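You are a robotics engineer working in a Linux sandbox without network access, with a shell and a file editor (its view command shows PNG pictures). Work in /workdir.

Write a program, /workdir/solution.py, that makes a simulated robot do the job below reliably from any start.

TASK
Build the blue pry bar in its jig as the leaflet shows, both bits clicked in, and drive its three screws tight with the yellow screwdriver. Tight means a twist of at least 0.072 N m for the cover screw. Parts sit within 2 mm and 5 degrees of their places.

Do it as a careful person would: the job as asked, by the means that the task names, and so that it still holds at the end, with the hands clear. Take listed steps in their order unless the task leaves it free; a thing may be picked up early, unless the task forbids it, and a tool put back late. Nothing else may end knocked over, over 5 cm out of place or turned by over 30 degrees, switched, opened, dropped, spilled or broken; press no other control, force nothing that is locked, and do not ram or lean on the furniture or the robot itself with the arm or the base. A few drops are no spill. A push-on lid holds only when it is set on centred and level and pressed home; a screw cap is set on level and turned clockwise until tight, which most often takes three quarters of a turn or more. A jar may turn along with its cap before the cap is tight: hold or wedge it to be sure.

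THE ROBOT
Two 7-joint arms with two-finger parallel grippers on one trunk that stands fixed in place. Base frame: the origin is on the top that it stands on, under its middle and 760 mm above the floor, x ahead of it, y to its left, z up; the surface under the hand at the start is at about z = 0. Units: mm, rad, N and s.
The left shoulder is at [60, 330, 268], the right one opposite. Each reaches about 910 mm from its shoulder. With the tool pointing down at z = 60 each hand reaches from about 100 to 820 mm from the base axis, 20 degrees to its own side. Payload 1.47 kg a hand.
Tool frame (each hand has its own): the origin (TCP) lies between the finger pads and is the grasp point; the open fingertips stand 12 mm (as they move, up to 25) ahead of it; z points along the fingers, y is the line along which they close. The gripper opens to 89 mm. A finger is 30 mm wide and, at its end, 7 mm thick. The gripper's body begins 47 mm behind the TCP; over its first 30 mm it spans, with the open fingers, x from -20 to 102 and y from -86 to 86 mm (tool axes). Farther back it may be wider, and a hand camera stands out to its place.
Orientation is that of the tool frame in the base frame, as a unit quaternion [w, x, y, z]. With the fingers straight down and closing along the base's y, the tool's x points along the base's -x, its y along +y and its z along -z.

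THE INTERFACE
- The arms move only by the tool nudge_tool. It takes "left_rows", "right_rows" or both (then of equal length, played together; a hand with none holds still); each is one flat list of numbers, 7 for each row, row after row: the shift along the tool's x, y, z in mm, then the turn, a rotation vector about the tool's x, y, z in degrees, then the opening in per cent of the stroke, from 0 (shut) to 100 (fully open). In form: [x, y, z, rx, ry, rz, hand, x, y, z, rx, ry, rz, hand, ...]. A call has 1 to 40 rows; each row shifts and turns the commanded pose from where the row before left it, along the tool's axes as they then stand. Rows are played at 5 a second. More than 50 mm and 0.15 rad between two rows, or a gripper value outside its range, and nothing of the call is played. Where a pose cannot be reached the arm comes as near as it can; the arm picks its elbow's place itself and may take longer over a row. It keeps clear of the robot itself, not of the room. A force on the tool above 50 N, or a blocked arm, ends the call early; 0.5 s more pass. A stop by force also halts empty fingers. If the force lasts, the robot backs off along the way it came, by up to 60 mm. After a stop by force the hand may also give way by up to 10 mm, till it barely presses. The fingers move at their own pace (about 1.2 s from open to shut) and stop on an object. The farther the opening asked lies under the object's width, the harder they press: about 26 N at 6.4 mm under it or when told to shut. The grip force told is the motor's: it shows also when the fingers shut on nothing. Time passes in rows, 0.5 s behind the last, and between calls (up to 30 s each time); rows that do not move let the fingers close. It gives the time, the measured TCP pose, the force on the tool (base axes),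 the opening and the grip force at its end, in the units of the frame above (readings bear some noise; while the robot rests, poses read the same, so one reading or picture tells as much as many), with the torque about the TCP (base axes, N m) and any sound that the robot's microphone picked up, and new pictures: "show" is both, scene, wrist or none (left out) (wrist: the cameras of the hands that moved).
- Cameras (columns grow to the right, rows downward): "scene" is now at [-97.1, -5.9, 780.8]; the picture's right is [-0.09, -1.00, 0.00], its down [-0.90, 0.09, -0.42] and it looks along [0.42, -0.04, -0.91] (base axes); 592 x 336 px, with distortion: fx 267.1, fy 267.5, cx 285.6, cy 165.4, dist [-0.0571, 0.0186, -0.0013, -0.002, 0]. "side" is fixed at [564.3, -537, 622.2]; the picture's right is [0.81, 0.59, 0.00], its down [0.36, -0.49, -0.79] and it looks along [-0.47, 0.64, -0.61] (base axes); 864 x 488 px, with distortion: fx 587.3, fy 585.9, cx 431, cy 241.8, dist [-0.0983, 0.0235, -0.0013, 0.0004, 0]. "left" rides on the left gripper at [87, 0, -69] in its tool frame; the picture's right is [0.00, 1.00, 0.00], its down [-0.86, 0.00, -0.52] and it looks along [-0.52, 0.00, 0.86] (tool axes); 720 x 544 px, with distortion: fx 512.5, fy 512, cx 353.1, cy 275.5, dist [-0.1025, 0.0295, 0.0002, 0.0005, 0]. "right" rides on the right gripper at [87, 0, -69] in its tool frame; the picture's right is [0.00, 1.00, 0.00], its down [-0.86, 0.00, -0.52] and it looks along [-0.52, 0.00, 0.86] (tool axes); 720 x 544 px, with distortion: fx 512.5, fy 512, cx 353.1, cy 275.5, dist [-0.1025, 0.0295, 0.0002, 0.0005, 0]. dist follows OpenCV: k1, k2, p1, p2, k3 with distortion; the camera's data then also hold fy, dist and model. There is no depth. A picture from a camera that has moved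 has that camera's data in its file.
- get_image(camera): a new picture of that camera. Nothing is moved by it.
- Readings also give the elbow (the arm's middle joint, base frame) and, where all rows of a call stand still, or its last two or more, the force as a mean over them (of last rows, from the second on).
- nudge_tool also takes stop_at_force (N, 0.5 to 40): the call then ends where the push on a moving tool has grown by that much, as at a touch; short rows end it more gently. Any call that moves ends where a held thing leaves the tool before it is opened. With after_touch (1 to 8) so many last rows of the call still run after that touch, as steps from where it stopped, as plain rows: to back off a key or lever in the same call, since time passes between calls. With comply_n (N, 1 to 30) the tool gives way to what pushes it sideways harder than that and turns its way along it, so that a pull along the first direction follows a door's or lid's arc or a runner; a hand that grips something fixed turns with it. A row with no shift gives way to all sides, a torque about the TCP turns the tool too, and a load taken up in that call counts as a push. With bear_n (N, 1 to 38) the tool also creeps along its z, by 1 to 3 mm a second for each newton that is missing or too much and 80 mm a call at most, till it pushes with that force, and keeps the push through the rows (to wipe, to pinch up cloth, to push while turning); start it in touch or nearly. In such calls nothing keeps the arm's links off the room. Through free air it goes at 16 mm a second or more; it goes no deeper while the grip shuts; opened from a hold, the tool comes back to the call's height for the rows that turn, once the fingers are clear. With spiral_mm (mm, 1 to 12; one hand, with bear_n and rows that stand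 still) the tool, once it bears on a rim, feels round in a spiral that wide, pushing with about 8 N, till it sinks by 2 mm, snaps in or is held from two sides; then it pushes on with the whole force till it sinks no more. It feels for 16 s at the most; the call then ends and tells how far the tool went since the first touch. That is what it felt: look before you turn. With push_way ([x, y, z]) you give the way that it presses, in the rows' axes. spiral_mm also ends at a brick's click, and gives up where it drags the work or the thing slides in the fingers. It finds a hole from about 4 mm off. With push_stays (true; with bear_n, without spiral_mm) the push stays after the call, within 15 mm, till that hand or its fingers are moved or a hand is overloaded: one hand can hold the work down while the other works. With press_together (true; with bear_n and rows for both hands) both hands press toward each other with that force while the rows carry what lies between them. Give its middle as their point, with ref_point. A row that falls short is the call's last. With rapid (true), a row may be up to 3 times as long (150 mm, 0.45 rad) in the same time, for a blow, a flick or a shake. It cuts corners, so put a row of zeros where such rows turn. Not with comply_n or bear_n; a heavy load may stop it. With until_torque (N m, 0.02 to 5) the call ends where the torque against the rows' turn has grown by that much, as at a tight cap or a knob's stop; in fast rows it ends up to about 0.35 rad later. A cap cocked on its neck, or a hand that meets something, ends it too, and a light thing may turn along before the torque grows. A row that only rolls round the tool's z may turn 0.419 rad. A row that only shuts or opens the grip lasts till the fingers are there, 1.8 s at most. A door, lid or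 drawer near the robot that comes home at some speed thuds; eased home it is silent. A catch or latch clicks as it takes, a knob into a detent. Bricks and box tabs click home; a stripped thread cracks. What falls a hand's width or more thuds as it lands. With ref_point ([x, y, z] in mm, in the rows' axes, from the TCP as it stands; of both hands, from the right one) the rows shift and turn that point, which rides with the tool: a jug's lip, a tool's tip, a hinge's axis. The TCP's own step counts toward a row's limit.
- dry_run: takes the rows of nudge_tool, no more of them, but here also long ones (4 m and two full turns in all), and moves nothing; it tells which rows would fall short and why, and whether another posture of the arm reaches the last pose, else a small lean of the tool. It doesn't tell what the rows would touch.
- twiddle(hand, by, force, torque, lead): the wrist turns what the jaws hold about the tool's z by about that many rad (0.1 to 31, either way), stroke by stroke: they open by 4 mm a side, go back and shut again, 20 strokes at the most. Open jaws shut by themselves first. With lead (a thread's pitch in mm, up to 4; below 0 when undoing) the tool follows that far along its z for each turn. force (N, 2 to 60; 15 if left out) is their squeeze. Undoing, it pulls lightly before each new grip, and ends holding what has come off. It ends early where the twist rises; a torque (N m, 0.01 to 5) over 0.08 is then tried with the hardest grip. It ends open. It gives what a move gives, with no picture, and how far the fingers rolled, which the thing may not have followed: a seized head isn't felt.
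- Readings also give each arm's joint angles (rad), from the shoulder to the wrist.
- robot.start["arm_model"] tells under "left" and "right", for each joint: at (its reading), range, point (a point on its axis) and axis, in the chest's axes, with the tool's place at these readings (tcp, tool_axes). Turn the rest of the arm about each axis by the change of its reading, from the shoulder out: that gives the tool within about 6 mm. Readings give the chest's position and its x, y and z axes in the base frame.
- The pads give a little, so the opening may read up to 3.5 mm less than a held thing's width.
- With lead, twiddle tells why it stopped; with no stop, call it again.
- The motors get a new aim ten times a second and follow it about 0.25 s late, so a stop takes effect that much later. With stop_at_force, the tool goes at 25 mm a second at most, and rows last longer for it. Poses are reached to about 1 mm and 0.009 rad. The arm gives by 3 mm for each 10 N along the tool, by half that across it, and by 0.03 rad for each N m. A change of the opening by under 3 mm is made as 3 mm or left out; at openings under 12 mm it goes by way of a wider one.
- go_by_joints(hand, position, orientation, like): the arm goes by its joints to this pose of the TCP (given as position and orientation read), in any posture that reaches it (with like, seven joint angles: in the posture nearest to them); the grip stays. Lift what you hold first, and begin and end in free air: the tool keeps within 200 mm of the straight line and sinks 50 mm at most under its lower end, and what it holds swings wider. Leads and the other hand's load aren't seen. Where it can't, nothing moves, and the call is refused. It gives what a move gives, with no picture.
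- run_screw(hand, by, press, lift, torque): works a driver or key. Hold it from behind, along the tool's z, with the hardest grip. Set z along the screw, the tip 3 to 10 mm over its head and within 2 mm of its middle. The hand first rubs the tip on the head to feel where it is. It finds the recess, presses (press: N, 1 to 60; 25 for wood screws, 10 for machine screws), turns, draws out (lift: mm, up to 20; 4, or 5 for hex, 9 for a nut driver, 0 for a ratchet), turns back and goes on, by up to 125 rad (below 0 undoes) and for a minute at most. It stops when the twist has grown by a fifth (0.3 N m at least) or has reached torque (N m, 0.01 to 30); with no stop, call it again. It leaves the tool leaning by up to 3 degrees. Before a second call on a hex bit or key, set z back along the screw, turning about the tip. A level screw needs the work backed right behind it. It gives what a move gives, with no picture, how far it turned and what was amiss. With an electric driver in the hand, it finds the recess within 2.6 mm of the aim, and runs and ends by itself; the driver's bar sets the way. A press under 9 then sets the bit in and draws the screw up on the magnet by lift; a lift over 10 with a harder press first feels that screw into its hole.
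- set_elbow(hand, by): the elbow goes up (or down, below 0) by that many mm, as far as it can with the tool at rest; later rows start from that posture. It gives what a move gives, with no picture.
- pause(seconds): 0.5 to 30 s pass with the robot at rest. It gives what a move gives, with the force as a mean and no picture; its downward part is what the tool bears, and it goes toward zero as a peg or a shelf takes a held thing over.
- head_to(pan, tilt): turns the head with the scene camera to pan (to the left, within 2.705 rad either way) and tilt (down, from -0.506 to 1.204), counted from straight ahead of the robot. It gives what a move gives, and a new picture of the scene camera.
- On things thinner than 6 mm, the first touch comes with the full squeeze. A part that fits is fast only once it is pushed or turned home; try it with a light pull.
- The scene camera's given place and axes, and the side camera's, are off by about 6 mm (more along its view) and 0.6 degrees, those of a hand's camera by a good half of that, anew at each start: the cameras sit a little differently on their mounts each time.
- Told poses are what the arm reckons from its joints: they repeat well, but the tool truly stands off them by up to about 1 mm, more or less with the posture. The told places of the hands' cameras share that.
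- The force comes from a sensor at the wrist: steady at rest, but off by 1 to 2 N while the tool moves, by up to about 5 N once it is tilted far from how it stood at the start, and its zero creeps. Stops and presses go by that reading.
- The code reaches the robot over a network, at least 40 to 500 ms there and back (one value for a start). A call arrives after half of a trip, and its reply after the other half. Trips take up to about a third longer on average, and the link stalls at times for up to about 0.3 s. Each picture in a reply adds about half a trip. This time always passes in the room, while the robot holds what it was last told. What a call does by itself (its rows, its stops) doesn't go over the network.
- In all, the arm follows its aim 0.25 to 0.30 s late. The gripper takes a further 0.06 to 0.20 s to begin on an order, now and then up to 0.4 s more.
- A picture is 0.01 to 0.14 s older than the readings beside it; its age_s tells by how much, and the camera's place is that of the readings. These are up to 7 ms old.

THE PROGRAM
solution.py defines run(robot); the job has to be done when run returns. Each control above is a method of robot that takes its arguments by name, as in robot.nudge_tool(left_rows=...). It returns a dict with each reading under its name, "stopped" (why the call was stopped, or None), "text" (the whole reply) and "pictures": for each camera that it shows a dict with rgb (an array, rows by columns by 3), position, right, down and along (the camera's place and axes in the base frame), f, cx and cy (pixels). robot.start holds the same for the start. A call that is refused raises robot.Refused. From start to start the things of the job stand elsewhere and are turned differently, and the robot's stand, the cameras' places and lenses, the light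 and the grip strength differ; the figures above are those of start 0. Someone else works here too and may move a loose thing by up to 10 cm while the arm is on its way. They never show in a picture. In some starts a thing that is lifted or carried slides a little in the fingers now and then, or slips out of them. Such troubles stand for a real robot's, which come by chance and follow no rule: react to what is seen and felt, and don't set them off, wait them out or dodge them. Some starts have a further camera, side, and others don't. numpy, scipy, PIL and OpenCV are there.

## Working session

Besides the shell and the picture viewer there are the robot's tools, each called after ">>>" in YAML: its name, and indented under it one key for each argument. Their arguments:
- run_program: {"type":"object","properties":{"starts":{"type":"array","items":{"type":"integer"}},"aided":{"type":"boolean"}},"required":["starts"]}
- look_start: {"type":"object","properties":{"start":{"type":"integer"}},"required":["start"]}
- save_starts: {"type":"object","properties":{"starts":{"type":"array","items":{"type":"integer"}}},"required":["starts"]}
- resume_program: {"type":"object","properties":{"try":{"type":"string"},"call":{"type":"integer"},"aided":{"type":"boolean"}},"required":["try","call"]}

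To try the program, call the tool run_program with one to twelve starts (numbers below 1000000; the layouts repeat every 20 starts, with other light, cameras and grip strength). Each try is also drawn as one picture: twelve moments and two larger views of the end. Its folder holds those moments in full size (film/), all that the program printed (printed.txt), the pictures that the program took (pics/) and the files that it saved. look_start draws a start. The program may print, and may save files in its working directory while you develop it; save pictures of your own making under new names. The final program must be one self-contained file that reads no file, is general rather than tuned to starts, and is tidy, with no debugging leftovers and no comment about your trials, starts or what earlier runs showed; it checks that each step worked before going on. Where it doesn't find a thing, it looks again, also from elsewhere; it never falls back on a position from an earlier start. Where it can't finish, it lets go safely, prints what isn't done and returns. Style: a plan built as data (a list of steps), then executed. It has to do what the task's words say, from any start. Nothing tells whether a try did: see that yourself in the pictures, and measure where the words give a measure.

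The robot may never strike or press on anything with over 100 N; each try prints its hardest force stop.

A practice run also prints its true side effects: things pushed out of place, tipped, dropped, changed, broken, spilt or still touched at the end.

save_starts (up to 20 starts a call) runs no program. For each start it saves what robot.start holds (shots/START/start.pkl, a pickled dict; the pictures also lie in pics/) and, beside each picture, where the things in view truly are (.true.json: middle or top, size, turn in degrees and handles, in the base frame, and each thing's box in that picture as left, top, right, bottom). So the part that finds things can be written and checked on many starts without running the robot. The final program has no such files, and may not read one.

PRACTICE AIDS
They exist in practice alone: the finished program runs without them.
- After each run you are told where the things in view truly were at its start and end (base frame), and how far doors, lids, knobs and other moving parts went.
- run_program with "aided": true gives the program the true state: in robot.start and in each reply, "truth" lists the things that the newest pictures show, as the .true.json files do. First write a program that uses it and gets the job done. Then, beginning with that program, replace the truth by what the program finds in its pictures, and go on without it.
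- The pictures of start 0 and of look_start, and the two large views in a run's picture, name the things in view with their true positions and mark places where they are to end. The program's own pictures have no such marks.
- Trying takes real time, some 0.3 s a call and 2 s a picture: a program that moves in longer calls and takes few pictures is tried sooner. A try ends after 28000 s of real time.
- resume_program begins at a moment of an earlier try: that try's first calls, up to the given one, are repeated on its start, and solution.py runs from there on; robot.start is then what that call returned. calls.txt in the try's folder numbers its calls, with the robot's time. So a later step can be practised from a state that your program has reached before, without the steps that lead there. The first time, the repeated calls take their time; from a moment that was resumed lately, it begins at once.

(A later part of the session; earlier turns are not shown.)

```bash
cd /workdir; cat dev/m_motion.py dev/m_grasp.py
```

```text
# ---------------------------------------------------------------- moving a hand

class Trouble(Exception):
    """A step did not work."""


FLIP = np.diag([1., -1., -1.])
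SHOULDERS = {'left': np.array([60., 330., 268.]), 'right': np.array([60., -330., 268.])}
MOUNT = pose((87, 0, -69), rot('y', -31.17) @ rot('z', 90))
STROKE = 88.9
HAND_CORNERS = [(x, side * y, z) for x, y, z in ((-15, 25, 25), (15, 25, 25), (-20, 86, -47), (20, 86, -47), (102, 25, -47))
                for side in (-1, 1)]
NEARBY = sorted(offsets((60, 6), (60, 6), None, None, None, None)[:, :3], key=norm)
LANDING = np.diag([.35] * 3 + [.13] * 3) ** 2


def pointing_down(yaw, lean=0.):
    """Tool axes with the camera toward yaw; lean swings the fingers toward that side."""
    return rot('z', yaw) @ rot('y', -lean) @ FLIP


def heading(R):
    """The yaw of pointing_down that is nearest to these tool axes."""
    _, _, z, w = Rotation.from_matrix(R @ FLIP).as_quat()
    return wrap(np.degrees(2 * np.arctan2(z, w)))


class Hand:
    """One arm. Rows count from the commanded pose, which is not told, so it is kept here as aim.

    load names the thing in its fingers, held is that thing's pose in the tool frame, source the pose it lay at.
    """

    def __init__(self, robot, name):
        self.robot, self.name, self.shoulder = robot, name, SHOULDERS[name]
        self.side = 1 if name == 'left' else -1
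        self.mount, self.tint, self.opening = MOUNT, None, STROKE
        self.load = self.held = self.source = None
        self.parked, self.leaflet = False, np.inf
        self.read(robot.start)
        self.reset()

    def read(self, reply):
        w, x, y, z = reply[self.name + '_orientation']
        self.at = pose(reply[self.name + '_position'], Rotation.from_quat([x, y, z, w]).as_matrix())
        self.gap = reply[self.name + '_finger_gap']
        self.force = np.array(reply[self.name + '_wrist_force'])
        self.joints = np.array(reply[self.name + '_joint angles'])
        self.reply = reply

    def radius(self, p):
        return float(norm((p - self.shoulder)[:2]))

    def station(self, way, radius, z):
        """The pose, fingers down, at this bearing toward the hand's own side and this radius from its shoulder."""
        return flat(*self.shoulder[:2], z, way * self.side) @ pose((radius, 0, 0), FLIP)

    def twist(self, T):
        """How far the camera's side is turned from pointing away from the shoulder."""
        return wrap(heading(T[:3, :3]) - bearing(T[:3, 3] - self.shoulder))

    def room(self, *poses):
        """About how many mm the arm has to spare at the worst of these poses."""
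        spare = []
        for T in poses:
            tcp, body, wrist, camera = carry(T, [(0, 0, 0), (0, 0, -130), (0, 0, -247), (102, 0, -69)])
            x, _, z = carry(T, HAND_CORNERS).T
            other = (body - self.shoulder * (1, -1, 1))[:2]
            spare += [self.radius(body) - np.interp(tcp[2], (45, 105, 210), (194, 178, 154)),
                      self.radius(wrist) - np.interp(wrist[2], (190, 290, 457), (215, 185, 150)),
                      norm(other) - np.interp(abs(other[1]), (15, 70), (169, 144)) - np.interp(tcp[2], (105, 210), (0, 28)),
                      (self.leaflet + .72 * z - x).min(),
                      min(norm((camera - self.shoulder * (1, y, 1))[:2]) for y in (-1, 1)) - 110,
                      norm(camera[:2]) - 100, norm(body[:2]) - 125, 715 - self.radius(wrist), 2 * (168 - abs(self.twist(T))),
                      640 - np.hypot(self.radius(wrist) - 76, wrist[2] - self.shoulder[2]), wrist[2] - 120]
        return float(min(spare))

    def eased(self, T):
        """T, shifted over the bench no farther than it takes to leave the arm some room."""
        return next((pose(shift) @ T for shift in NEARBY if self.room(pose(shift) @ T) > 2), T)

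    def posture(self, T):
        """Joint angles near those that reach T with the elbow up."""
        out = T[:3, 3] - 247 * T[:3, 2] - self.shoulder
        r, z = norm(out[:2]) - 76, out[2]
        d = np.clip(np.hypot(r, z), 150, 640)
        lift = np.pi / 2 - np.arctan2(z, r) - np.arccos((297.7 ** 2 + d * d - 351.2 ** 2) / (2 * 297.7 * d)) - .177
        bend = np.arccos((d * d - 297.7 ** 2 - 351.2 ** 2) / (2 * 297.7 * 351.2)) + .4
        roll = np.radians(np.clip(self.twist(T), -170, 170))
        return [float(a) for a in (-self.side * np.radians(bearing(out)), lift, 0, bend, 0, np.pi - lift - bend, self.side * roll)]

    def path(self, A, B, step=45., swing=8.):
        """Poses on the straight way from A to B, turning the way round that the wrist allows."""
        ends = [bearing(T[:3, 3] - self.shoulder) + self.twist(T) for T in (A, B)]
        if abs(ends[1] - ends[0]) > 345:
            ends[1] = ends[0] + wrap(ends[1] - ends[0])
        first, last = (rot('z', -h) @ T[:3, :3] for h, T in zip(ends, (A, B)))
        tilt, shift = turn_of(last @ first.T), B[:3, 3] - A[:3, 3]
        n = int(np.ceil(max(1, norm(shift) / step, (abs(ends[1] - ends[0]) + norm(tilt)) / swing)))
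        return [pose(A[:3, 3] + shift * t, rot('z', ends[0] + (ends[1] - ends[0]) * t) @ turn(tilt * t) @ first)
                for t in np.arange(1, n + 1) / n]

    def rows(self, start, poses):
        rows = []
        for T in poses:
            D = inv(start) @ T
            rows += [*D[:3, 3], *turn_of(D[:3, :3]), 100 * self.opening / STROKE]
            start = T
        return {self.name + '_rows': [float(v) for v in rows]}

    def play(self, poses, free=True, **options):
        """Plays up to 40 poses and says whether the last was reached; free means that nothing is touched."""
        start, goal = self.aim, poses[-1]
        self.read(self.robot.nudge_tool(**self.rows(start, poses), **options))
        stopped = self.reply['stopped'] or 'out of reach' in self.reply['text']
        if stopped:
            way = unit(goal[:3, 3] - start[:3, 3])
            goal = pose(way * ((self.at - goal)[:3, 3] @ way)) @ goal
            self.doubt[:3, :3] += 2 * np.outer(way, way)
        self.follow(goal, free and not stopped)
        if 'now the measured' in self.reply['text']:
            self.reset()
        return not stopped

    def follow(self, goal, weigh):
        """Takes goal as the new aim; a Kalman filter mends it from where the tool came to rest."""
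        shift = (goal - self.aim)[:3, 3]
        F = np.eye(6)
        F[:3, 3:] = np.radians(np.cross(np.eye(3), shift)).T
        self.aim, self.doubt = goal, F @ self.doubt @ F.T + LANDING / 300
        miss = np.r_[(self.at - goal)[:3, 3], turn_of(self.at[:3, :3] @ goal[:3, :3].T)]
        if norm(miss[:3]) > 3 or norm(miss[3:]) > 1.5:
            self.reset()
        elif weigh and norm(shift) > 1:
            gain = self.doubt @ np.linalg.inv(self.doubt + LANDING)
            self.doubt = self.doubt - gain @ self.doubt
            mend = gain @ miss
            self.aim = pose(goal[:3, 3] + mend[:3], turn(mend[3:]) @ goal[:3, :3])

    def reset(self):
        self.aim, self.doubt = self.at, 2 * LANDING

    def go(self, *goals, step=45., swing=8., **options):
        """Goes through these poses in straight lines."""
        poses = []
        for goal in goals:
            poses += self.path(poses[-1] if poses else self.aim, goal, step, swing)
        poses.append(poses[-1])
        while poses:
            part, poses = poses[:40], poses[40:]
            if not self.play(part, **({} if poses else options)):
                raise Trouble(f'the {self.name} hand stopped short: {self.reply["stopped"] or "out of reach"}')

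    def feel(self, goal, force, step=1.2):
        """Goes slowly toward goal until it touches something; gives how many mm short it came to rest."""
        shift = goal[:3, 3] - self.aim[:3, 3]
        self.play(self.path(self.aim, goal, max(step, norm(shift) / 38)) + [goal], False, stop_at_force=force)
        return float((goal - self.at)[:3, 3] @ unit(shift))

    def land(self, goal, point, within):
        """Rises a little and comes down again, till this point of the tool is so near its place at goal."""
        for _ in range(8):
            miss = (carry(goal, point) - carry(self.at, point)) * (1, 1, 0)
            if norm(miss) < within:
                return
            aim = pose(.7 * miss) @ self.aim
            self.go(raised(aim, 2), aim)

    def swing_to(self, T):
        """Goes to T by the joints, elbow up; for high, free air only."""
        x, y, z, w = Rotation.from_matrix(T[:3, :3]).as_quat()
        self.read(self.robot.go_by_joints(hand=self.name, position=[float(v) for v in T[:3, 3]],
                                          orientation=[float(v) for v in (w, x, y, z)], like=self.posture(T)))
        self.reset()

    def unwind(self):
        """Rolls the wrist half way back from wherever a turn has left it."""
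        roll = self.side * np.degrees(self.joints[6]) / 2
        self.play([self.aim @ pose(R=rot('z', roll * t)) for t in (.2, .4, .6, .8, 1, 1)])

    def grip(self, opening):
        self.opening = opening
        self.play([self.aim] * 2, False)

    def let_go(self, margin):
        self.grip(min(self.gap + margin, STROKE))
        self.load = None

    def view(self):
        return View(self.reply['pictures'][self.name], self.at, self.gap, self.mount, self.tint)

    def look(self, *goals):
        self.go(*goals or [self.aim], show='wrist')
        return self.view()


# ---------------------------------------------------------------- gripping a thing that lies anyhow

Grip = namedtuple('Grip', 'thing tool width margin bite usual')
FINGER_RIM = np.array([(x, 0, 0) for x in steps(15, 1.5)] + [(x, 0, z) for x in (-15, 15) for z in np.arange(-30, 0, 1.5)])


def squared(shape, T, y):
    """The pose of a round thing, turned about its axis till its y is nearest to this direction."""
    axis, y = shape.middle[:3, 0], y @ T[:3, :3]
    return T @ pose(R=turn(shape.round * axis * bearing((y[1], np.cross((0, 1, 0), y) @ axis))))


@lru_cache
def hand_points(width, margin):
    """Points that the hand takes up as it shuts on this width, from so much wider; the origin is at the fingertips."""
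    xs, ys = np.linspace(-1, 1, 13) * (14 + margin / 3), width / 2 + np.linspace(1.5, 7 + margin / 1.5, 5)
    return np.array([(x, side * (y + 3 * (z < -15)), z) for x in xs for y in ys for side in (-1, 1) for z in (0, -6, -16, -32)]
                    + [(x, y, -66) for x in range(-20, 105, 10) for y in range(-85, 86, 10)])


def between_pads(shape, T):
    """For the thing at T in the fingertips' frame: how deep the pads take it, and its least and greatest y there."""
    points = carry(T, shape.points)
    x, y, z = points[(abs(points[:, 0]) < 15) & ((points[:, 2] < 0) | (not shape.round))].T
    if not len(x):
        return -np.inf, 0, 0
    deep = np.minimum(14.5 - abs(x), -1.5 - z)
    return min(deep[abs(y - side) < .25].max() for side in (y.min(), y.max())), y.min(), y.max()


def fingertip_poses(shape, T, part):
    """Where the fingertips might go, as (the thing's pose, theirs, whether the part is usually held so)."""
    M = T @ shape.middle
    yaws = bearing(M[:3, 0]) + np.arange(0, 360, 90 if abs(M[2, 0]) < .8 else 30)
    step = max(1, shape.length / 25)
    for yaw in yaws:
        S = squared(shape, T, pointing_down(yaw + 180)[:, 1])
        for lean in (-15, 0, 20, 40):
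            for x in steps(15 + shape.length / 3, step):
                F = pose(M[:3, 3], pointing_down(yaw, lean)) @ pose((x, 0, 0))
                points = carry(inv(F) @ T, shape.points)
                zs = points[abs(points[:, 0]) < 15, 2]
                for z in {min(zs.min() + 7, zs.max() + 2), zs.max() + 2} if len(zs) else ():
                    yield S, F @ pose((0, 0, z)), False
        if part and S[2, 2] > .75 and (part.kind == 'screw' or yaw == yaws[0]):
            for x in np.arange(*part.span, step):
                for flip in (0, 180):
                    yield S, S @ pose((x, 0, part.hold[1]), pointing_down(flip)), True


def grips(shape, T, part, ground):
    """Each way to grip the thing at T with the hand clear of the ground."""
    over = ground.clearance(carry(T, shape.points))
    T = raised(T, -over * (abs(over) < 1.5))
    for S, F, usual in fingertip_poses(shape, T, part):
        bite, low, high = between_pads(shape, inv(F) @ T)
        if bite < .3 or high - low > 62:
            continue
        F = F @ pose((0, (low + high) / 2, 0))
        for margin in (12, 6):
            back = np.r_[0:5:.5, 5:12, 12:30:3]
            blocked = ground.clearance(carry(F, hand_points(round(high - low), margin)) - back[:, None, None] * F[:3, 2]) < 0
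            if blocked[-1]:
                continue
            back = back[back > back[blocked].max(initial=-1)][0]
            bite, first, last = between_pads(shape, raised(inv(F) @ T, back))
            if bite > .3 and last - first > high - low - 5:
                yield Grip(S, F @ pose((0, 0, -max(0, back - 1) - finger_reach(last - first))), last - first, margin, bite, usual)


def second_grasp(part, held, width):
    """The usual grasp, moved clear of the fingers that have the part on its side or upside down; else None."""
    screw = part.kind == 'screw'
    if 'bit' in part.kind or angle(held[:3, 2], -UP) < (65 if screw else 100):
        return None
    x, _, z = carry(inv(held), FINGER_RIM + finger_reach(width) * UP).T
    xs, depth = np.arange(*part.span), part.hold[1] - 1.5 * screw
    clear = np.hypot((abs(x - xs[:, None]) - 15).clip(0), (depth - z).clip(0)).min(1) > (1.3 if screw else 4)
    if clear.any():
        return pose((min(xs[clear], key=lambda x: abs(x - part.hold[0])), 0, depth + finger_reach(part.width)), FLIP)


def strokes(shape, T, ground):
    """Each way for the shut fingers to push the thing toward open ground, as (worth, the tool's first pose, the push)."""
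    points = carry(T, shape.points[:200])
    patch = offsets((21, 3), (21, 3), None, None, None, None)[:, :3] + points.mean(0)
    for way, length, (yaw, deep, wide) in product(range(0, 360, 15), (15, 30), ((0, 15, 7), (90, 7, 15))):
        frame, R = flat(*points.mean(0)[:2], 0, way), pointing_down(way + yaw)
        shifts = np.outer(np.linspace(0, length, 10), frame[:3, 0])[:, None]
        struck = (ground.clearance((points + shifts)[..., None, :]) < -2).any(0).mean()
        heights = ground.heights[tuple(ground.cells(patch + shifts[-1]))]
        crowded = (heights > heights[len(patch) // 2] + 2).mean()
        x, y, z = carry(inv(frame), points).T
        for side in steps(shape.length / 2 + 8, 2 + shape.length / 12):
            ahead = abs(y - side) < wide - 2
            if ahead.any():
                start = carry(frame, (x[ahead].min() - deep - 3, side, 0))
                floor = .8 - ground.clearance(start + hand_points(0, 3) @ R.T + shifts).min()
                catch = z[ahead & (x < x[ahead].min() + 5)].max() - floor
                if catch > 1.8:
                    worth = 2 * min(catch, 5) + 5 * ahead.mean() - 20 * struck - 30 * crowded
                    yield worth, pose(start + (floor + finger_reach(0)) * UP, R), shifts[-1, 0]
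```

```bash
cd /workdir; sed -n 1,380p dev/m_job.py
```

```text
# ---------------------------------------------------------------- the job

class Part:
    """How a part is handled.

    seat: its pose in the bar's frame; onto: the parts that it is lined up with; hold: where along it and how high
    the fingertips go; span: where along it they may go; width: what they grip; drop: how far over its seat it is
    let go; lead: how far over its seat it may first touch; rests: the heights at which a small part lies on the
    bench, on the board or in its holder.
    """

    def __init__(self, kind, seat, onto, hold, span, width, drop, lead, rests=()):
        self.kind, self.shape, self.seat, self.onto = kind, SHAPES[kind], seat, onto
        self.hold, self.span, self.width, self.drop, self.lead, self.rests = hold, span, width, drop, lead, rests

    def grasp(self, yaw):
        return pose((self.hold[0], 0, self.hold[1] + finger_reach(self.width)), pointing_down(yaw))


PLATES = ('back plate', 'core', 'cover plate')
BIT = ((-3, -3.8), (-9, 4), 7.3, .8, 1.5, (3.2, 11.2, 19.2))
SCREW = ((0, 10.5), (-9, 10), 8.8)
PARTS = {
    'back plate': Part('back plate', flat(0, 0, 0), (), (0, -3), (-20, 29), 22, 0., 7.5),
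    'core': Part('core', flat(0, 0, 4), PLATES[:1], (8, -2), (-20, 29), 22, 2., 11.3),
    'red bit': Part('red bit', flat(POCKETS[0], 0, 13), ('core',), *BIT),
    'green bit': Part('green bit', flat(POCKETS[1], 0, 13, 180), ('core',), *BIT),
    'cover plate': Part('cover plate', flat(0, 0, 10), PLATES[:2], (0, -2.3), (-20, 29), 22, 2.3, 5.3),
    'clip': Part('clip', flat(PINS[0], 0, 13), PLATES, (14, .8), (6, 37), 11.6, 0., 2.6, (0, 8, 16)),
    'rear screw': Part('screw', flat(SCREW_HOLES[0], 0, 5), ('cover plate', 'clip'), *SCREW, 1.5, 9.5, (0, 10)),
    'middle screw': Part('screw', flat(SCREW_HOLES[1], 0, 5), PLATES[1:], *SCREW, 1., 8, (0, 10)),
    'front screw': Part('screw', flat(SCREW_HOLES[2], 0, 5), PLATES[1:], *SCREW, 1., 8, (0, 10)),
}
BAR = pose((-13.4, 0, 22))
CLICK_DEPTH, BIT_AIM = 4.6, -.25
PECKS = [(0, 0), (0, 0), (1.1, 0), (-1.1, 0), (0, 1), (0, -1), (2.2, 0), (-2.2, 0)]
BENCH = (60, 420, -560, 380)
STATIONS = [(-45, 325), (45, 330), (128, 450)]
LEVELS = {'jig': [0], 'screwdriver': [15.5], 'screw': [16, 25]}
CARRY, TRAVEL, HIGH = 82., 105., 390.
DRIVER_GRASPS = {'left': pose((84, 0, 14), pointing_down(0)), 'right': pose((42, 0, 14), pointing_down(0)),
                 'butt': pose((30, 0, 0), rot('y', 90) @ rot('z', 180))}
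DRIVER_WIDTH, DRIVER_HEIGHT = 31., 240.
MEETING = np.array([270., 0., 190.])
TWIST = .12


def at_height(T, z):
    return raised(T, z - T[2, 3])


def levelled(T):
    return flat(*T[:3, 3], bearing(T[:3, 0]))


def around(T, reach):
    return (T[0, 3] - reach, T[0, 3] + reach, T[1, 3] - reach, T[1, 3] + reach)


def apart(A, B):
    return float(norm((A - B)[:2, 3]))


def from_jig(jig, points):
    """How far these points lie from the jig's foot, seen from above."""
    return norm((abs(carry(inv(jig), points)[..., :2]) - (110, 33)).clip(0))


def driver_outline(T):
    """Points along the lying screwdriver, and the room that it and the fingers at its neck need there."""
    return [(carry(T, (x, 0, 0)), 22 if x < 65 else 34 if x < 105 else 9) for x in range(0, 205, 10)]


def need(condition, trouble):
    if not condition:
        raise Trouble(trouble)


class Job:
    def __init__(self, robot):
        self.left, self.right = Hand(robot, 'left'), Hand(robot, 'right')
        self.robot, self.hand = robot, None
        self.surveyed, self.surveys, self.emptied = [], 0, {}
        self.jig, self.built, self.slid = None, {}, np.zeros(3)
        self.tried, self.missed, self.turned, self.driver_home = [], [], {}, None
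        self.board, self.earlier, self.doubts, self.fumbles = None, [], Counter(), 0

    # ---- hands

    def free_hands(self):
        return [hand for hand in (self.left, self.right) if not hand.load]

    def other(self, hand):
        return self.left if hand is self.right else self.right

    def swing_by(self, hand, stations):
        """Rises and swings round the shoulder, elbow up."""
        if hand.aim[2, 3] < HIGH - 90:
            inward = unit((hand.shoulder - hand.aim[:3, 3]) * (1, 1, 0)) * max(0, hand.radius(hand.aim[:3, 3]) - 540)
            hand.go(hand.eased(at_height(hand.aim, max(hand.aim[2, 3], CARRY))),
                    *(hand.eased(at_height(pose(inward) @ hand.aim, z)) for z in (210, HIGH - 60) if z > hand.aim[2, 3]))
        for way, radius in stations:
            hand.swing_to(hand.station(way, radius, HIGH))

    def park(self, hand):
        """Takes the hand out of the other's way; with the screwdriver in it, it stays low over the bench."""
        if hand is self.hand:
            self.hand = None
        if hand.load and not hand.parked:
            hand.go(at_height(hand.aim, DRIVER_HEIGHT), hand.station(30, 310, DRIVER_HEIGHT), step=30)
        elif not hand.parked:
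            way = hand.side * bearing(hand.aim[:3, 3] - hand.shoulder)
            self.swing_by(hand, [s for s in STATIONS if s[0] > way - 30])
        hand.parked = True

    def use(self, hand):
        """Parks the other hand and brings this one over the bench."""
        self.park(self.other(hand))
        if hand is not self.hand:
            if not hand.load:
                self.swing_by(hand, STATIONS[hand.parked::-1])
            self.hand, hand.parked = hand, False

    def travel(self, T, height=TRAVEL):
        """Poses that lead to T over everything on the bench."""
        hand = self.hand
        way = [at_height(P, max(P[2, 3], height)) for P in (hand.aim, T)]
        if hand.room(*hand.path(*way)) < min(-2, hand.room(hand.aim, T) - 2):
            way = map(hand.eased, (way[0], *hand.path(*way)))
        return *way, T

    def beside(self, T, by):
        """T shifted along the line of its fingers, to the side where the arm has more room."""
        return self.hand.eased(max((T @ pose((0, y, 0)) for y in (-by, by)), key=self.hand.room))

    # ---- looking

    def survey(self, places=None):
        """Pictures of the whole bench, from these places or from other ones each time."""
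        hand = self.hand
        x, y = [(290, -40), (290, -40), (260, 10), (305, -10), (270, -65)][self.surveys % 5]
        self.surveys += 1
        hand.opening = 0 if hand.load else STROKE
        places = places or [pose((x, y + dy * hand.side, 320), pointing_down(180, 25)) for dy in (225, 40, -145)]
        if hand.aim[2, 3] < DRIVER_HEIGHT:
            hand.go(hand.eased(at_height(hand.aim, DRIVER_HEIGHT if hand.load else 200)))
        hand.swing_to(places[0])
        self.surveyed, self.emptied = [hand.look(T) for T in places], {}
        for view in self.surveyed if hand.load else ():
            view.blinds.append((SHAPES[hand.load], view.tool @ hand.held))
        return self.surveyed

    def check_camera(self, name):
        """Measures how the hand's camera is mounted and how it shows colours."""
        hand = getattr(self, name)
        self.use(hand)
        views = self.survey()
        mount, share = calibrate(views)
        dbg('calibrated', hand.name, share, inv(MOUNT) @ mount)
        need(share > .4, f'the {name} camera does not show its fingers')
        hand.mount, hand.tint = mount, tint_of(views)
        for view in views:
            view.camera, view.tint = view.tool @ hand.mount, hand.tint
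        self.left.leaflet = self.right.leaflet = find_leaflet(views)
        dbg('leaflet', hand.leaflet)

    def note_bench(self):
        """Keeps pictures of the bench, against which a small thing shows once it has fallen."""
        self.use(self.right)
        self.earlier.insert(0, self.survey() if self.built else self.overview())

    def overview(self):
        self.use(self.hand or self.right)
        return self.surveyed or self.survey()

    def assembly(self, without=None):
        """The jig with all that is in it, as one shape."""
        shape = Shape()
        shape.spots = SHAPES['jig'].spots
        shape.add(SHAPES['jig'], np.eye(4))
        for name, T in self.built.items():
            if name != without:
                shape.add(PARTS[name].shape, T)
            if name in ('core', 'cover plate'):
                shape.spots = [(colour, carry(T, spots)) for colour, spots in SHAPES[name].spots] + shape.spots[-1:]
        return shape

    def sighted(self, kind, views, area=BENCH):
        """Where a loose thing of this kind may be, as (score, pose); what several pictures show comes first."""
        levels = LEVELS.get(kind, [6, 18, 34])
        area = (area[0], min(area[1], self.right.leaflet - 5), *area[2:])
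        if kind == 'screw':
            found = [find_heads(view, area, levels) for view in views]
        else:
            shape = self.assembly() if kind == 'jig' else SHAPES[kind]
            found = [find_shape(view, shape, area, levels) for view in views]
        placed = [T for name, seat in self.built.items() if PARTS[name].kind == kind
                  for T in (self.jig @ seat, self.emptied.get(name, self.jig @ seat))]
        ranked = [(score + sum(max([s * np.exp(-(norm((U - T)[:3, 3]) / 7) ** 2) for s, U in others], default=0)
                               for others in found), T)
                  for score, T in sum(found, []) if all(apart(T, P) > 14 for P in placed)]
        return distinct(sorted(((score / 2, T) for score, T in ranked), key=lambda f: -f[0]), 6, 14)

    def sight(self, kind):
        """As sighted, in the survey; where that shows nothing clearly, the other hand looks as well."""
        found = self.sighted(kind, self.overview())
        if not found or found[0][0] < .5:
            self.use(self.other(self.hand))
            found = sorted(found + self.sighted(kind, self.survey()), key=lambda f: -f[0])
        dbg(kind, 'survey', *sum(found[:4], ()))
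        need(found and found[0][0] > .2, f'the {kind} is not in sight')
        return found

    def find_jig(self):
        views = self.overview()
        found = self.sighted('jig', views)
        if self.jig is not None:
            stayed = [settle(view, self.assembly(), self.jig) for view in views]
            found = sorted(found + [(min(3 * score, max(score, .55)), T) for score, T in stayed], key=lambda f: -f[0])
        dbg('jig', *sum(found[:2], ()))
        need(found and found[0][0] > .5, 'the jig is not in sight')
        self.jig = at_height(levelled(found[0][1]), 0)

    def see_jig(self, views, others=()):
        """Measures the jig again near its last place."""
        whole = self.assembly()
        T = views[-1].search(whole, self.jig, offsets((5, .7), (5, .7), None, None, None, (2, .5)), 2, others)[0]
        T, share = refine(views, whole, at_height(levelled(T), 0), (3, 3, 1.5, .2, .2, 2), others)
        dbg('  jig', share, T)
        need(share > .35, 'the jig is not where it was')
        self.jig = T

    # ---- making room

    def seat(self, name):
        """Where the part is to go, by the parts that it is lined up with."""
        part = PARTS[name]
        seats = [self.built[n] @ inv(PARTS[n].seat) @ part.seat for n in part.onto] or [BAR @ part.seat]
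        return self.jig @ flat(*np.mean(seats, 0)[:2, 3], (BAR @ part.seat)[2, 3], bearing(np.mean(seats, 0)[:3, 0]))

    def ways(self, name, T, jig):
        """Each way to take the part at T and set it in: (mm to spare, hand, its pose, the grasp in its frame)."""
        part = PARTS[name]
        sources = [flat(*T[:3, 3], yaw) for yaw in (0, 90, 180, 270)] if part.kind == 'screw' else [levelled(T)]
        return [(hand.room(S @ grasp, jig @ BAR @ part.seat @ grasp), hand, S, grasp)
                for hand in (self.left, self.right) for S in sources for grasp in map(part.grasp, (0, 180))]

    def obstacles(self, with_driver):
        """Points on the bench that the jig must keep away from, and by how much."""
        views = self.overview()
        things = [(p, 8) for p in carry(find_board(views, BENCH)[1], SHAPES['board'].edges[:, :3])]
        things += [(T[:3, 3], 22) for score, T in self.sighted('screw', views) if score > .6]
        things += [((self.right.leaflet, y, 0), 25) for y in range(BENCH[2], BENCH[3], 10)]
        for _, T in self.sighted('screwdriver', views)[:with_driver]:
            things += driver_outline(T)
        points, margins = map(np.array, zip(*things))
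        clear = from_jig(self.jig, points) > 0
        return points[clear], margins[clear]

    def free_shift(self, spare, obstacles):
        """The shortest slide of the jig that leaves the arms some room and brings it no nearer to anything."""
        points, margins = obstacles
        least = np.minimum(margins, from_jig(self.jig, points) - 2)
        for wanted, shift in product((12, 5), sorted(offsets((120, 4), (120, 4), None, None, None, None)[:, :3], key=norm)):
            if all((from_jig(pose(t * shift) @ self.jig, points) >= least).all() for t in (1, .75, .5, .25)):
                if spare(pose(shift) @ self.jig, wanted):
                    return shift

    def make_room(self, name=None, T=None):
        """Slides the jig, if need be, to where the screws and this part can be brought over their seats."""
        at_source = name and max(hand.room(S @ grasp) for _, hand, S, grasp in self.ways(name, T, self.jig))

        def spare(jig, margin):
            holes = carry(jig @ BAR, [(x, 0, 0) for x in SCREW_HOLES])
            nearest = min(norm((holes - centre)[:, :2]).min() - radius for centre, radius in
                          ((self.right.shoulder, 165), (self.left.shoulder, 220), (np.zeros(3), 135)))
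            return nearest > margin and (not name or max(w[0] for w in self.ways(name, T, jig)) > min(margin / 2, at_source - 1))

        for _ in range(4):
            if spare(self.jig, -1):
                return
            obstacles = self.obstacles(True)
            shift = self.free_shift(spare, obstacles)
            dbg('shift', shift)
            if shift is None:
                need(self.free_shift(spare, self.obstacles(False)) is not None, 'there is no room to work at the jig')
                self.set_driver_aside()
            else:
                self.slide_jig(shift, obstacles[0])
        raise Trouble('the jig does not come to where there is room')

    def slide_jig(self, shift, points):
        """Grips the jig across its foot and slides it along the bench."""
        def merit(way):
            hand, x, lean, grasp = way
            ends = [T @ grasp for T in (self.jig, pose(shift) @ self.jig)]
            beside = np.vstack([carry(T, [(dx, y, 18) for dx in (-12, 12) for y in (-48, 48)]) for T in ends])
            clear = norm(beside[:, None, :2] - points[:, :2]).min()
            return min(hand.room(*ends), 20) + min(clear, 25) - .1 * abs(x) - .2 * lean + 3 * (hand is self.hand)

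        hand, _, _, grasp = max(((hand, x, lean, pose((x, 0, 5 + .26 * lean), pointing_down(yaw, lean)) @ pose((0, 0, -finger_reach(66))))
                                 for hand in self.free_hands() for x in (-92, -50, 0, 50, 92)
                                 for lean in (0, 20) for yaw in (0, 180)), key=merit)
        self.use(hand)
        dbg('slide', hand.name, grasp, hand.room(self.jig @ grasp))
        hand.opening = STROKE
        self.see_jig([hand.look(*self.travel(raised(self.jig @ grasp, 70)))])
        goal = levelled(self.jig) @ grasp
        hand.opening = 80
        hand.go(raised(goal, 25))
        need(hand.feel(goal, 5, 2) < 3, 'a finger met something beside the jig')
        hand.grip(0)
        need(abs(hand.gap - 65) < 4, 'the fingers missed the jig')
        start = hand.at
        hand.go(raised(hand.aim, 3.5), step=1.8)
        short = hand.feel(pose(shift) @ hand.aim, 20, 2.5)
        dbg('  slid', short, hand.force, hand.gap, hand.reply['stopped'])
        hand.go(at_height(hand.aim, start[2, 3] + .5), step=1.8)
        moved_by = (hand.at - start)[:3, 3] * (1, 1, 0)
        self.jig, self.slid = pose(moved_by) @ self.jig, self.slid + moved_by
        hand.grip(80)
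        hand.go(raised(hand.aim, 25), step=8)
        hand.opening = STROKE
        self.see_jig([hand.look(raised(hand.aim, 45))])
        need(short < max(10, norm(shift) / 2), 'the jig met something')

    def slide_jig_back(self):
        """Undoes the jig's slide where that was long or took it to the screwdriver's place."""
        in_the_way = self.driver_home is not None and any(from_jig(self.jig, p) < room - 4
                                                          for p, room in driver_outline(self.driver_home))
        if norm(self.slid) > (12 if in_the_way else 35):
            self.slide_jig(-self.slid, self.obstacles(not self.right.load)[0])

    # ---- parts

    def choose(self, name, T):
        """The way to handle the part that has room, sees the bar, clears the jig and has not failed yet."""
        def merit(way):
            room, hand, S, grasp = way
            inward = -(PARTS[name].seat @ grasp)[0, 0] * PARTS[name].seat[0, 3] / 10
            tips = carry(S @ grasp, [(x, y, 25) for x in (-15, 15) for y in (-17, 17)])
            twist = abs(hand.twist(self.seat(name) @ grasp))
            return (min(room, 25) + 8 * (hand is self.hand) + inward + 2 * min(from_jig(self.jig, tips).min(), 6)
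                    - twist / 20 - 9 * self.failures(name, hand, S @ grasp))

        _, hand, S, grasp = max(self.ways(name, T, self.jig), key=merit)
        self.use(hand)
        return S, grasp

    def likeliest(self, kind, found):
        """The best of these (score, pose), counting less what has led to nothing; it is noted as such until it is confirmed."""
        T = max(found, key=lambda f: f[0] * .5 ** sum(k == kind and apart(U, f[1]) < 12 for k, U in self.missed))[1]
        self.missed.append((kind, T))
        return T

    def failures(self, name, hand, G):
        return sum(n == name and h is hand and apart(G, U) < 25 and angle(U[:3, 0], G[:3, 0]) < 15 for n, h, U in self.tried)

    def locate(self, name):
        """Finds the part and looks at it closely from two sides; gives its pose and the grasp in its frame."""
        part = PARTS[name]
        round_ = part.kind == 'screw'
        T = self.likeliest(part.kind, self.sight(part.kind))
        for _ in range(3):
            self.make_room(name, T)
            aimed, grasp = self.choose(name, T)
            hand = self.hand
            dbg('  hand', hand.name, heading((aimed @ grasp)[:3, :3]), hand.room(aimed @ grasp, self.seat(name) @ grasp))
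            hand.opening = STROKE
            over = at_height(aimed @ grasp @ pose((10 if part.width > 20 else -30, 0, 0)), TRAVEL)
            first = hand.look(*self.travel(self.beside(over, 40)))
            found = self.sighted(part.kind, [first], around(T, 110 if part.width > 20 else 60))
            dbg('  first', *sum(found[:2], ()))
            need(found and found[0][0] > .3, f'the {name} is not where it was')
            T = max(found, key=lambda f: f[0] * (1.5 if round_ and apart(f[1], aimed) < 16 else 1))[1]
            T = pose(T[:3, 3], aimed[:3, :3]) if round_ else T
            if apart(T, aimed) < 20 and angle(T[:3, 0], aimed[:3, 0]) < 20:
                break
```

```bash
cd /workdir; sed -n 380,720p dev/m_job.py
```

```text
                break
        self.tried.append((name, hand, T @ grasp))
        hand.opening = part.width + 20
        second = hand.look(raised(levelled(T) @ grasp, 35))
        sight = unit(first.camera[:3, 3] - T[:3, 3])
        shape, sigma = (SHAPES['head'], (3, 3, 3, .01, .01, .01)) if round_ else (part.shape, (3, 3, 3, 1, 3 if part.width > 20 else .01, 3))
        T, share = max((refine([first, second], shape, pose(sight * d) @ T, sigma) for d in steps(20, 2)), key=lambda t: t[1])
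        dbg('  second', share, T)
        need(share > .35, f'the {name} is not where it was')
        self.missed.pop()
        rest = min(part.rests, key=lambda z: abs(z - T[2, 3]), default=np.inf)
        if abs(rest - T[2, 3]) < 3.2:
            sight = second.camera[:3, 3] - T[:3, 3]
            T = refine([first, second], shape, pose(sight * (rest - T[2, 3]) / sight[2]) @ T, (3, 3, .25, *sigma[3:]))[0]
            dbg('  rests', T)
        return (levelled(T) if angle(T[:3, 2], UP) < 2.5 else T), grasp

    def pick_up(self, name, T, goal, width, margin):
        """Comes down over the thing at T, grips it and lifts it a little. A screw's tube is wider than its head."""
        hand = self.hand
        hand.opening = width + margin
        hand.go(goal @ pose((0, 0, -16)))
        short = hand.feel(goal, 4)
        need(short < 3.5, f'a finger met something at the {name}')
        held = inv(hand.at) @ T
        hand.grip(0)
        if width == SCREW[2] and hand.gap > width + .15:
            hand.grip(width + margin)
            hand.go(raised(hand.at, 1.5))
            held = inv(hand.at) @ T
            hand.grip(0)
        dbg('  gripped', short, hand.gap, hand.force, hand.at)
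        need(abs(hand.gap - width) < max(2.2, width / 8), f'the fingers missed the {name}')
        held[1, 3] = (inv(goal) @ T)[1, 3]
        hand.load, hand.held, hand.source = name, held, T
        hand.go(raised(hand.aim, 15), step=5)

    def see_held(self, view):
        """Measures how the part sits in the fingers."""
        hand, part = self.hand, PARTS[self.hand.load]
        need(abs(hand.gap - part.width) < 2.2, f'the {hand.load} has left the fingers')
        if 'bit' in part.kind:
            shift, share = band_shift(view, part.kind.split()[0], view.tool @ hand.held)
            T = view.tool @ hand.held @ pose((shift, 0, 0))
        else:
            sigma = (3, .5, .5, .5, 1, 1) if part.width > 20 else (3, .5, .3, .5, .5, .01 if part.kind == 'screw' else 1)
            T = view.search(part.shape, view.tool @ hand.held, offsets((8, .3), (.6, .3), None, None, None, None), 1)[0]
            T, share = refine([view], part.shape, T, sigma, reaches=(3, 2, 2))
        dbg('  held', share, inv(hand.held) @ inv(view.tool) @ T, hand.gap)
        need(share > (.15 if 'bit' in part.kind else .3), f'the {hand.load} has turned in the fingers')
        hand.held = inv(view.tool) @ T

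    def set_in(self, name):
        """Lowers the part into its seat; where it meets a rim, looks again and tries a little to the side."""
        part, hand = PARTS[name], self.hand
        drift, longer = np.zeros(3), 0
        hand.go(*self.travel(raised(self.seat(name) @ inv(hand.held), 30), CARRY), step=30)
        for x, y in PECKS:
            view = hand.look(raised(self.seat(name) @ inv(hand.held), part.lead + 16))
            self.see_held(view)
            self.see_jig([view], [(part.shape, view.tool @ hand.held)])
            goal = pose(-drift) @ self.seat(name) @ pose((x + BIT_AIM * ('bit' in name), y, 0)) @ inv(hand.held)
            hand.go(raised(goal, part.lead + 3))
            dbg('  hover off', inv(raised(goal, part.lead + 3)) @ hand.at)
            short = hand.feel(raised(goal, part.drop - .5), 3.5)
            dbg('  short', short, hand.force, hand.reply['stopped'], inv(goal) @ hand.at)
            if short < (4 if part.kind == 'screw' else 1.9):
                hand.let_go(8)
                hand.go(raised(hand.aim, 20), step=7)
                return
            drift = (hand.at - goal)[:3, 3] * (.8, .8, 0)
            early = (hand.at - goal)[2, 3] - part.lead
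            if part.kind == 'screw' and -1 < longer + early < 3.5:
                hand.held, longer = hand.held @ pose((0, 0, -early)), longer + early
        raise Trouble(f'the {name} does not go into its seat')

    def grasp_at(self, name, T):
        """The part's grasp at T that has room and needs the least turn from where the hand is."""
        hand = self.hand
        return max((T @ PARTS[name].grasp(yaw) for yaw in (0, 180)), key=lambda G: hand.room(G) - angle(G[:3, 0], hand.aim[:3, 0]))

    def over(self, name):
        """A pose from which the hand's camera sees the part's seat well."""
        grasp = self.grasp_at(name, self.seat(name))
        return self.hand.eased(at_height(grasp @ pose((0 if PARTS[name].width > 20 else -25, 0, 0)), TRAVEL - 10))

    def seated(self, name):
        """Looks from two sides whether the part sits where it should, and if so notes its place."""
        part, hand, over = PARTS[name], self.hand, self.over(name)
        hand.opening = STROKE
        views = [hand.look(*self.travel(self.beside(over, 45), CARRY)), hand.look(over)]
        self.see_jig(views, [(part.shape, self.seat(name))])
        rest = [(self.assembly(), self.jig)]
        sigma = (1.5, 1.5, 2, .01, .01, .01) if part.kind == 'screw' else (1.5, 1.5, 2, 1, 1, 2)
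        T, share = max((refine(views, part.shape, raised(self.seat(name), dz), sigma, rest) for dz in (0, 2, 4)), key=lambda t: t[1])
        off, colour = inv(self.seat(name)) @ T, colour_score(views[1], part.shape, T)
        dbg('  placed', share, colour, off, inv(self.jig @ BAR @ part.seat) @ T)
        if (share > .3 and colour > .45 and norm(off[:2, 3]) < 1.9 and abs(off[2, 3]) < (3.5 if part.width < 10 else 1.8)
                and norm(turn_of(off[:3, :3])) < 5):
            self.built[name] = at_height(levelled(inv(self.jig) @ T), (BAR @ part.seat)[2, 3])
        return name in self.built

    def fit(self, name):
        """Takes the part from where it lies ready or, after a mishap or two vain looks, from wherever it is."""
        part = PARTS[name]
        self.doubts[name] += 1
        if self.doubts[name] < 3:
            T, grasp = self.locate(name)
            self.doubts[name] = 2
            self.pick_up(name, T, raised(T @ grasp, 2.7 * (name == 'back plate' and abs(T[2, 3] - 16) > 1.5)), part.width, 10)
            self.emptied[name] = T
        else:
            self.use(max(self.ways(name, self.seat(name), self.jig), key=lambda w: min(w[0], 20) + 5 * (w[1] is self.hand))[1])
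            if self.seated(name):
                return
            self.retrieve(name)
        self.set_in(name)
        need(self.seated(name), f'the {name} is not in its seat')

    def bit_offset(self, name):
        """How far the bit lies toward its tip from the middle of its pocket, by its band and the pocket's dots."""
        self.hand.opening = STROKE
        view = self.hand.look(*self.travel(self.over(name), CARRY))
        self.see_jig([view])
        colour, seat = name.split()[0], self.seat(name)
        return (colour_middle(view, colour, seat @ pose((-3.05, 0, 3.2)), 6, (-1, 0, 1))
                - colour_middle(view, colour, seat @ pose((0, 0, -3)), 4.5, (-8.3, -7.6, -6.9, 6.9, 7.6, 8.3)))

    def shift_bit(self, name, by):
        """Takes the bit where it lies on its pocket and sets it down so much nearer its tip."""
        part, hand, seat = PARTS[name], self.hand, self.seat(name)
        goal = raised(self.grasp_at(name, seat), part.drop)
        hand.opening = part.width + 10
        hand.go(raised(goal, 25), raised(goal, 8))
        need(hand.feel(raised(goal, -1), 3.5) < 3.5, f'a finger met something at the {name}')
        hand.grip(0)
        dbg('  regrip', hand.gap, inv(goal) @ hand.at)
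        start = hand.at
        if hand.gap > 3:
            hand.land(pose(by * seat[:3, 0]) @ hand.at, np.zeros(3), .3)
        dbg('  shifted', by, hand.gap, (hand.at - start)[:3, 3] @ seat[:3, :3])
        hand.let_go(8)
        hand.go(raised(hand.aim, 20), step=7)

    def press_bit(self, name):
        """Presses on the bit with the shut fingertips; says whether it clicked."""
        hand = self.hand
        top = self.seat(name) @ pose((-2, 0, 3.2 + finger_reach(0)))
        goal = pose(top[:3, 3], self.grasp_at(name, top)[:3, :3])
        hand.opening = 0
        hand.go(raised(goal, 25))
        hand.grip(0)
        hand.go(raised(goal, 4))
        for force in (15, 26):
            hand.feel(raised(goal, -CLICK_DEPTH - 2 - .4 * force), force)
            clicked = 'snap' in hand.reply['text']
            dbg('  press', hand.force, inv(goal) @ hand.at, hand.reply['stopped'], clicked)
            if clicked:
                break
        hand.go(raised(goal, 25), step=8)
        return clicked

    def click(self, name):
        """Centres the bit on its pocket and presses it home."""
        for _ in range(4):
            off = self.bit_offset(name) - BIT_AIM
            dbg('  offset', off)
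            if -.8 < off < .55:
                break
            self.shift_bit(name, -off)
        if not self.press_bit(name):
            self.shift_bit(name, -1.2)
            need(self.press_bit(name), f'the {name} does not click in')
        self.built[name] = inv(self.jig) @ raised(self.seat(name), -CLICK_DEPTH)

    # ---- things that have fallen

    def neighbours(self, name, views, T):
        """The other loose things around T, as (shape, pose)."""
        kinds = {part.kind for other, part in PARTS.items() if other not in (name, *self.built)} | {'screwdriver'} - {name}
        reach = {kind: 90 + LOOSE[kind].length / 2 for kind in sorted(kinds)}
        return [(SHAPES[kind], U) for kind in reach
                for score, U in self.sighted(kind, views, around(T, reach[kind]))[:3 if kind == 'screw' else 1] if score > .7]

    def ground(self, things=(), T=None):
        """The jig, the board and these things, less any at T."""
        return Ground([(self.assembly(), self.jig), (SHAPES['board'], self.board)]
                      + [(shape, U) for shape, U in things if norm((T - U)[:3, 3]) > 9], self.right.leaflet - 12)

    def fits_seat(self, name, hand, held):
        """The part's pose in this hand if the arm can bring it to its seat so, else None."""
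        turns = (0, 180) if PARTS[name].kind == 'screw' else (0,)
        held = max((held @ flat(0, 0, 0, a) for a in turns), key=lambda H: hand.room(self.seat(name) @ inv(H)))
        return held if hand.room(self.seat(name) @ inv(held)) > 0 else None

    def best_grip(self, name, T, ground, looked=None):
        """The surest grip that leads to the seat soonest, as (merit, hand, grip); looked is the tool's pose for the last picture."""
        part = PARTS.get(name)
        shape = LOOSE[part.kind if part else name]
        ranked = []
        for grip in grips(shape, T, part, ground):
            held = inv(grip.tool) @ grip.thing
            off = abs((held @ shape.middle)[0, 3])
            worth = (3 * min(grip.bite, 2.5) + grip.margin / 2 - angle(grip.tool[:3, 2], -UP) / 10 - 6 * off / (20 + shape.length / 4)
                     + 12 * (grip.usual or part is not None and second_grasp(part, held, grip.width) is not None))
            ranked.append((worth, grip, held))

        def merit(hand, worth, grip, held):
            room = hand.room(grip.tool, raised(grip.tool, 50))
            seen = looked is not None and hand is self.hand and angle(looked[:3, 1], grip.tool[:3, 1]) < 25
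            return (worth + min(room, 0) * 9 + min(room, 20) / 5 + (hand is self.hand) + 2 * seen - 7 * self.failures(name, hand, grip.tool)
                    - 10 * (grip.usual and self.fits_seat(name, hand, held) is None))

        best, hand, grip = max(((merit(hand, *way), hand, way[1]) for hand in self.free_hands() for way in ranked),
                               key=lambda m: m[0], default=(-np.inf, None, None))
        dbg('  grip', len(ranked), hand and hand.name, best, *(grip[1:] if grip else ()))
        return best, hand, grip

    def sweep(self, shape, T, ground):
        """Pushes the thing toward open ground with the shut fingers; gives the push, or None if there is no way."""
        hand = self.hand

        def merit(way):
            worth, start, push = way
            return (worth + 9 * min(hand.room(start, pose(push) @ start), 0) - angle(start[:3, 0], hand.aim[:3, 0]) / 60
                    - 5 * self.failures('sweep', hand, start))

        ways = [(worth, start @ flat(0, 0, 0, a), push) for worth, start, push in strokes(shape, T, ground) for a in (0, 180)]
        worth, start, push = max(ways, key=merit, default=(0, None, None))
        dbg('  sweep', len(ways), worth, start, push)
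        if start is None or hand.room(start) < -3:
            return None
        self.tried.append(('sweep', hand, start))
        hand.opening = 0
        hand.go(*self.travel(raised(start, 22), CARRY))
        hand.grip(0)
        if hand.feel(start, 3) < 2.5:
            hand.feel(pose(push) @ raised(hand.aim, .3), 8)
        push = (hand.at - start)[:3, 3] * (1, 1, 0)
        dbg('  swept', push, hand.at[2, 3] - start[2, 3], hand.force)
        hand.go(raised(hand.aim, 25), step=8)
        return push

    def look_closely(self, shape, T, yaw):
        """Three pictures of the thing at T, with the hand turned alike for all."""
        hand, small = self.hand, shape.length < 60
        over = pose((*carry(T, shape.middle[:3, 3])[:2], TRAVEL - 10 if small else 160), pointing_down(yaw))
        sides = [over @ pose((x if small else 10, y, 0)) for x in (-45, 0) for y in (-40, 40)]
        hand.opening = STROKE
        places = sorted(sides, key=lambda P: hand.room(P) < 5)[:2] + [over]
        return [hand.look(*self.travel(P, CARRY)) for P in places if hand.room(P) > -10]

    def trace(self, name):
        """Finds the thing however it lies and brings a hand over it; gives the way to grip it."""
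        kind = PARTS[name].kind if name in PARTS else name
        shape = LOOSE[kind]
        if kind == 'screw':
            self.use(self.right)
            for view, earlier in zip(self.survey([view.tool for view in self.earlier[0]]), self.earlier[0]):
                view.cache['new'] = changes(view, earlier).clip(.1)
        views, self.surveyed = self.overview(), []
        self.board = find_board(views, BENCH)[1]
        found = rummage(views, shape, (BENCH[0], self.right.leaflet - 12, *BENCH[2:]), self.ground())
        dbg(kind, 'rummaged', *sum(found[:4], ()))
        T = self.likeliest('fallen ' + kind, found)
        things, looked = self.neighbours(name, views, T), None
        for _ in range(8):
            ground = self.ground(things, T)
            merit, hand, grip = self.best_grip(name, T, ground, looked)
            push = self.sweep(shape, T, ground) if looked is not None and merit < 4 + 3 * self.fumbles else None
            if push is not None:
                T, hand, yaw, self.fumbles = pose(.8 * push) @ T, self.hand, heading(self.hand.aim[:3, :3]), 0
            elif merit < -20:
                hand, yaw = max(product(self.free_hands(), range(0, 360, 45)),
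                                key=lambda w: min(w[0].room(pose((*T[:2, 3], CARRY), pointing_down(w[1]))), 30)
                                - 30 * (looked is not None and angle(looked[:3, 1], pointing_down(w[1])[:, 1]) < 60))
            elif looked is not None and hand is self.hand and angle(looked[:3, 1], grip.tool[:3, 1]) < 25:
                self.missed.pop()
                return grip
            else:
                yaw = heading(grip.tool[:3, :3])
            self.use(hand)
            views = self.look_closely(shape, T, yaw)
            need(views, f'the {name} lies out of reach')
            looked = views[-1].tool
            self.board, self.jig = (adjusted(views, *thing) for thing in ((SHAPES['board'], self.board), (self.assembly(), self.jig)))
            found = rummage(views, shape, around(T @ shape.middle, shape.length / 2 + 12), self.ground(things, T))
            dbg('  close', *sum(found[:3], ()))
            score, T = found[0]
            if score < .2:
                self.doubts[name], self.earlier = 1, self.earlier[::-1]
                raise Trouble(f'the {name} is not in sight')
        raise Trouble(f'the {name} lies where the fingers cannot take it')

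    def put_aside(self):
        """Lays the part that the working hand holds on the board, as nearly level as the hand can tilt it."""
        hand = self.hand
        shape = LOOSE[PARTS[hand.load].kind]
        along = (hand.held @ shape.middle)[:3, 0]
        up = unit(np.cross(along, np.cross((.02, 0, -1), along))) if shape.round else hand.held[:3, 2]
        tilted = pose(R=FLIP @ turn(unit(np.cross(up, -UP)) * min(angle(up, -UP), 24 + 12 * max(0, up[0]))))
        M = tilted @ hand.held @ shape.middle
        y, rest = (-21, 16) if hand.load in PLATES else (-4, 8)
        z = max(rest - carry(tilted @ hand.held, shape.points)[:, 2].min(),
                8 - carry(tilted, fingers(hand.gap + 8).corners)[:, 2].min())
        goals = [levelled(at_height(self.board, 0)) @ flat(-6, y, z, a - bearing(M[:3, 0])) @ pose(M[:3, 3] * (-1, -1, 0)) @ tilted
                 for a in (0, 180)]
        self.lay_down(max(goals, key=hand.room) @ hand.held)

    def retrieve(self, name):
        """Gets a part that lies anyhow into a hand as its seat needs it, by way of the other hand or of the board."""
        part = PARTS[name]
        for _ in range(4):
            grip = self.trace(name)
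            self.tried.append((name, self.hand, grip.tool))
            self.fumbles += 1
            try:
                self.pick_up(name, grip.thing, grip.tool, grip.width, grip.margin)
            finally:
                self.hand.source = None
            self.fumbles = 0
            grasp = second_grasp(part, self.hand.held, grip.width)
            if grasp is not None:
                def room(G):
                    fits = self.fits_seat(name, self.other(self.hand), inv(G)) is not None
                    return min(self.meeting(self.hand, G)[0], 10) + 10 * fits
                self.hand_over(max((grasp @ flat(0, 0, 0, a) for a in (0, 180)), key=room), part.width, 8)
            held = self.fits_seat(name, self.hand, self.hand.held) if grip.usual or grasp is not None else None
            if held is not None:
                self.hand.held = held
                return
            self.put_aside()
        raise Trouble(f'the {name} does not come to lie the right way')

    # ---- handing over

    def meeting(self, giver, grasp):
        """The giver's pose at which both hands lean toward the thing, each from its own side."""
        K = giver.held @ grasp
        spread = angle(K[:3, 2], UP)
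        poses = [pose(R=pointing_down(yaw * giver.side, -spread / 2) @ rot('z', -side))
```

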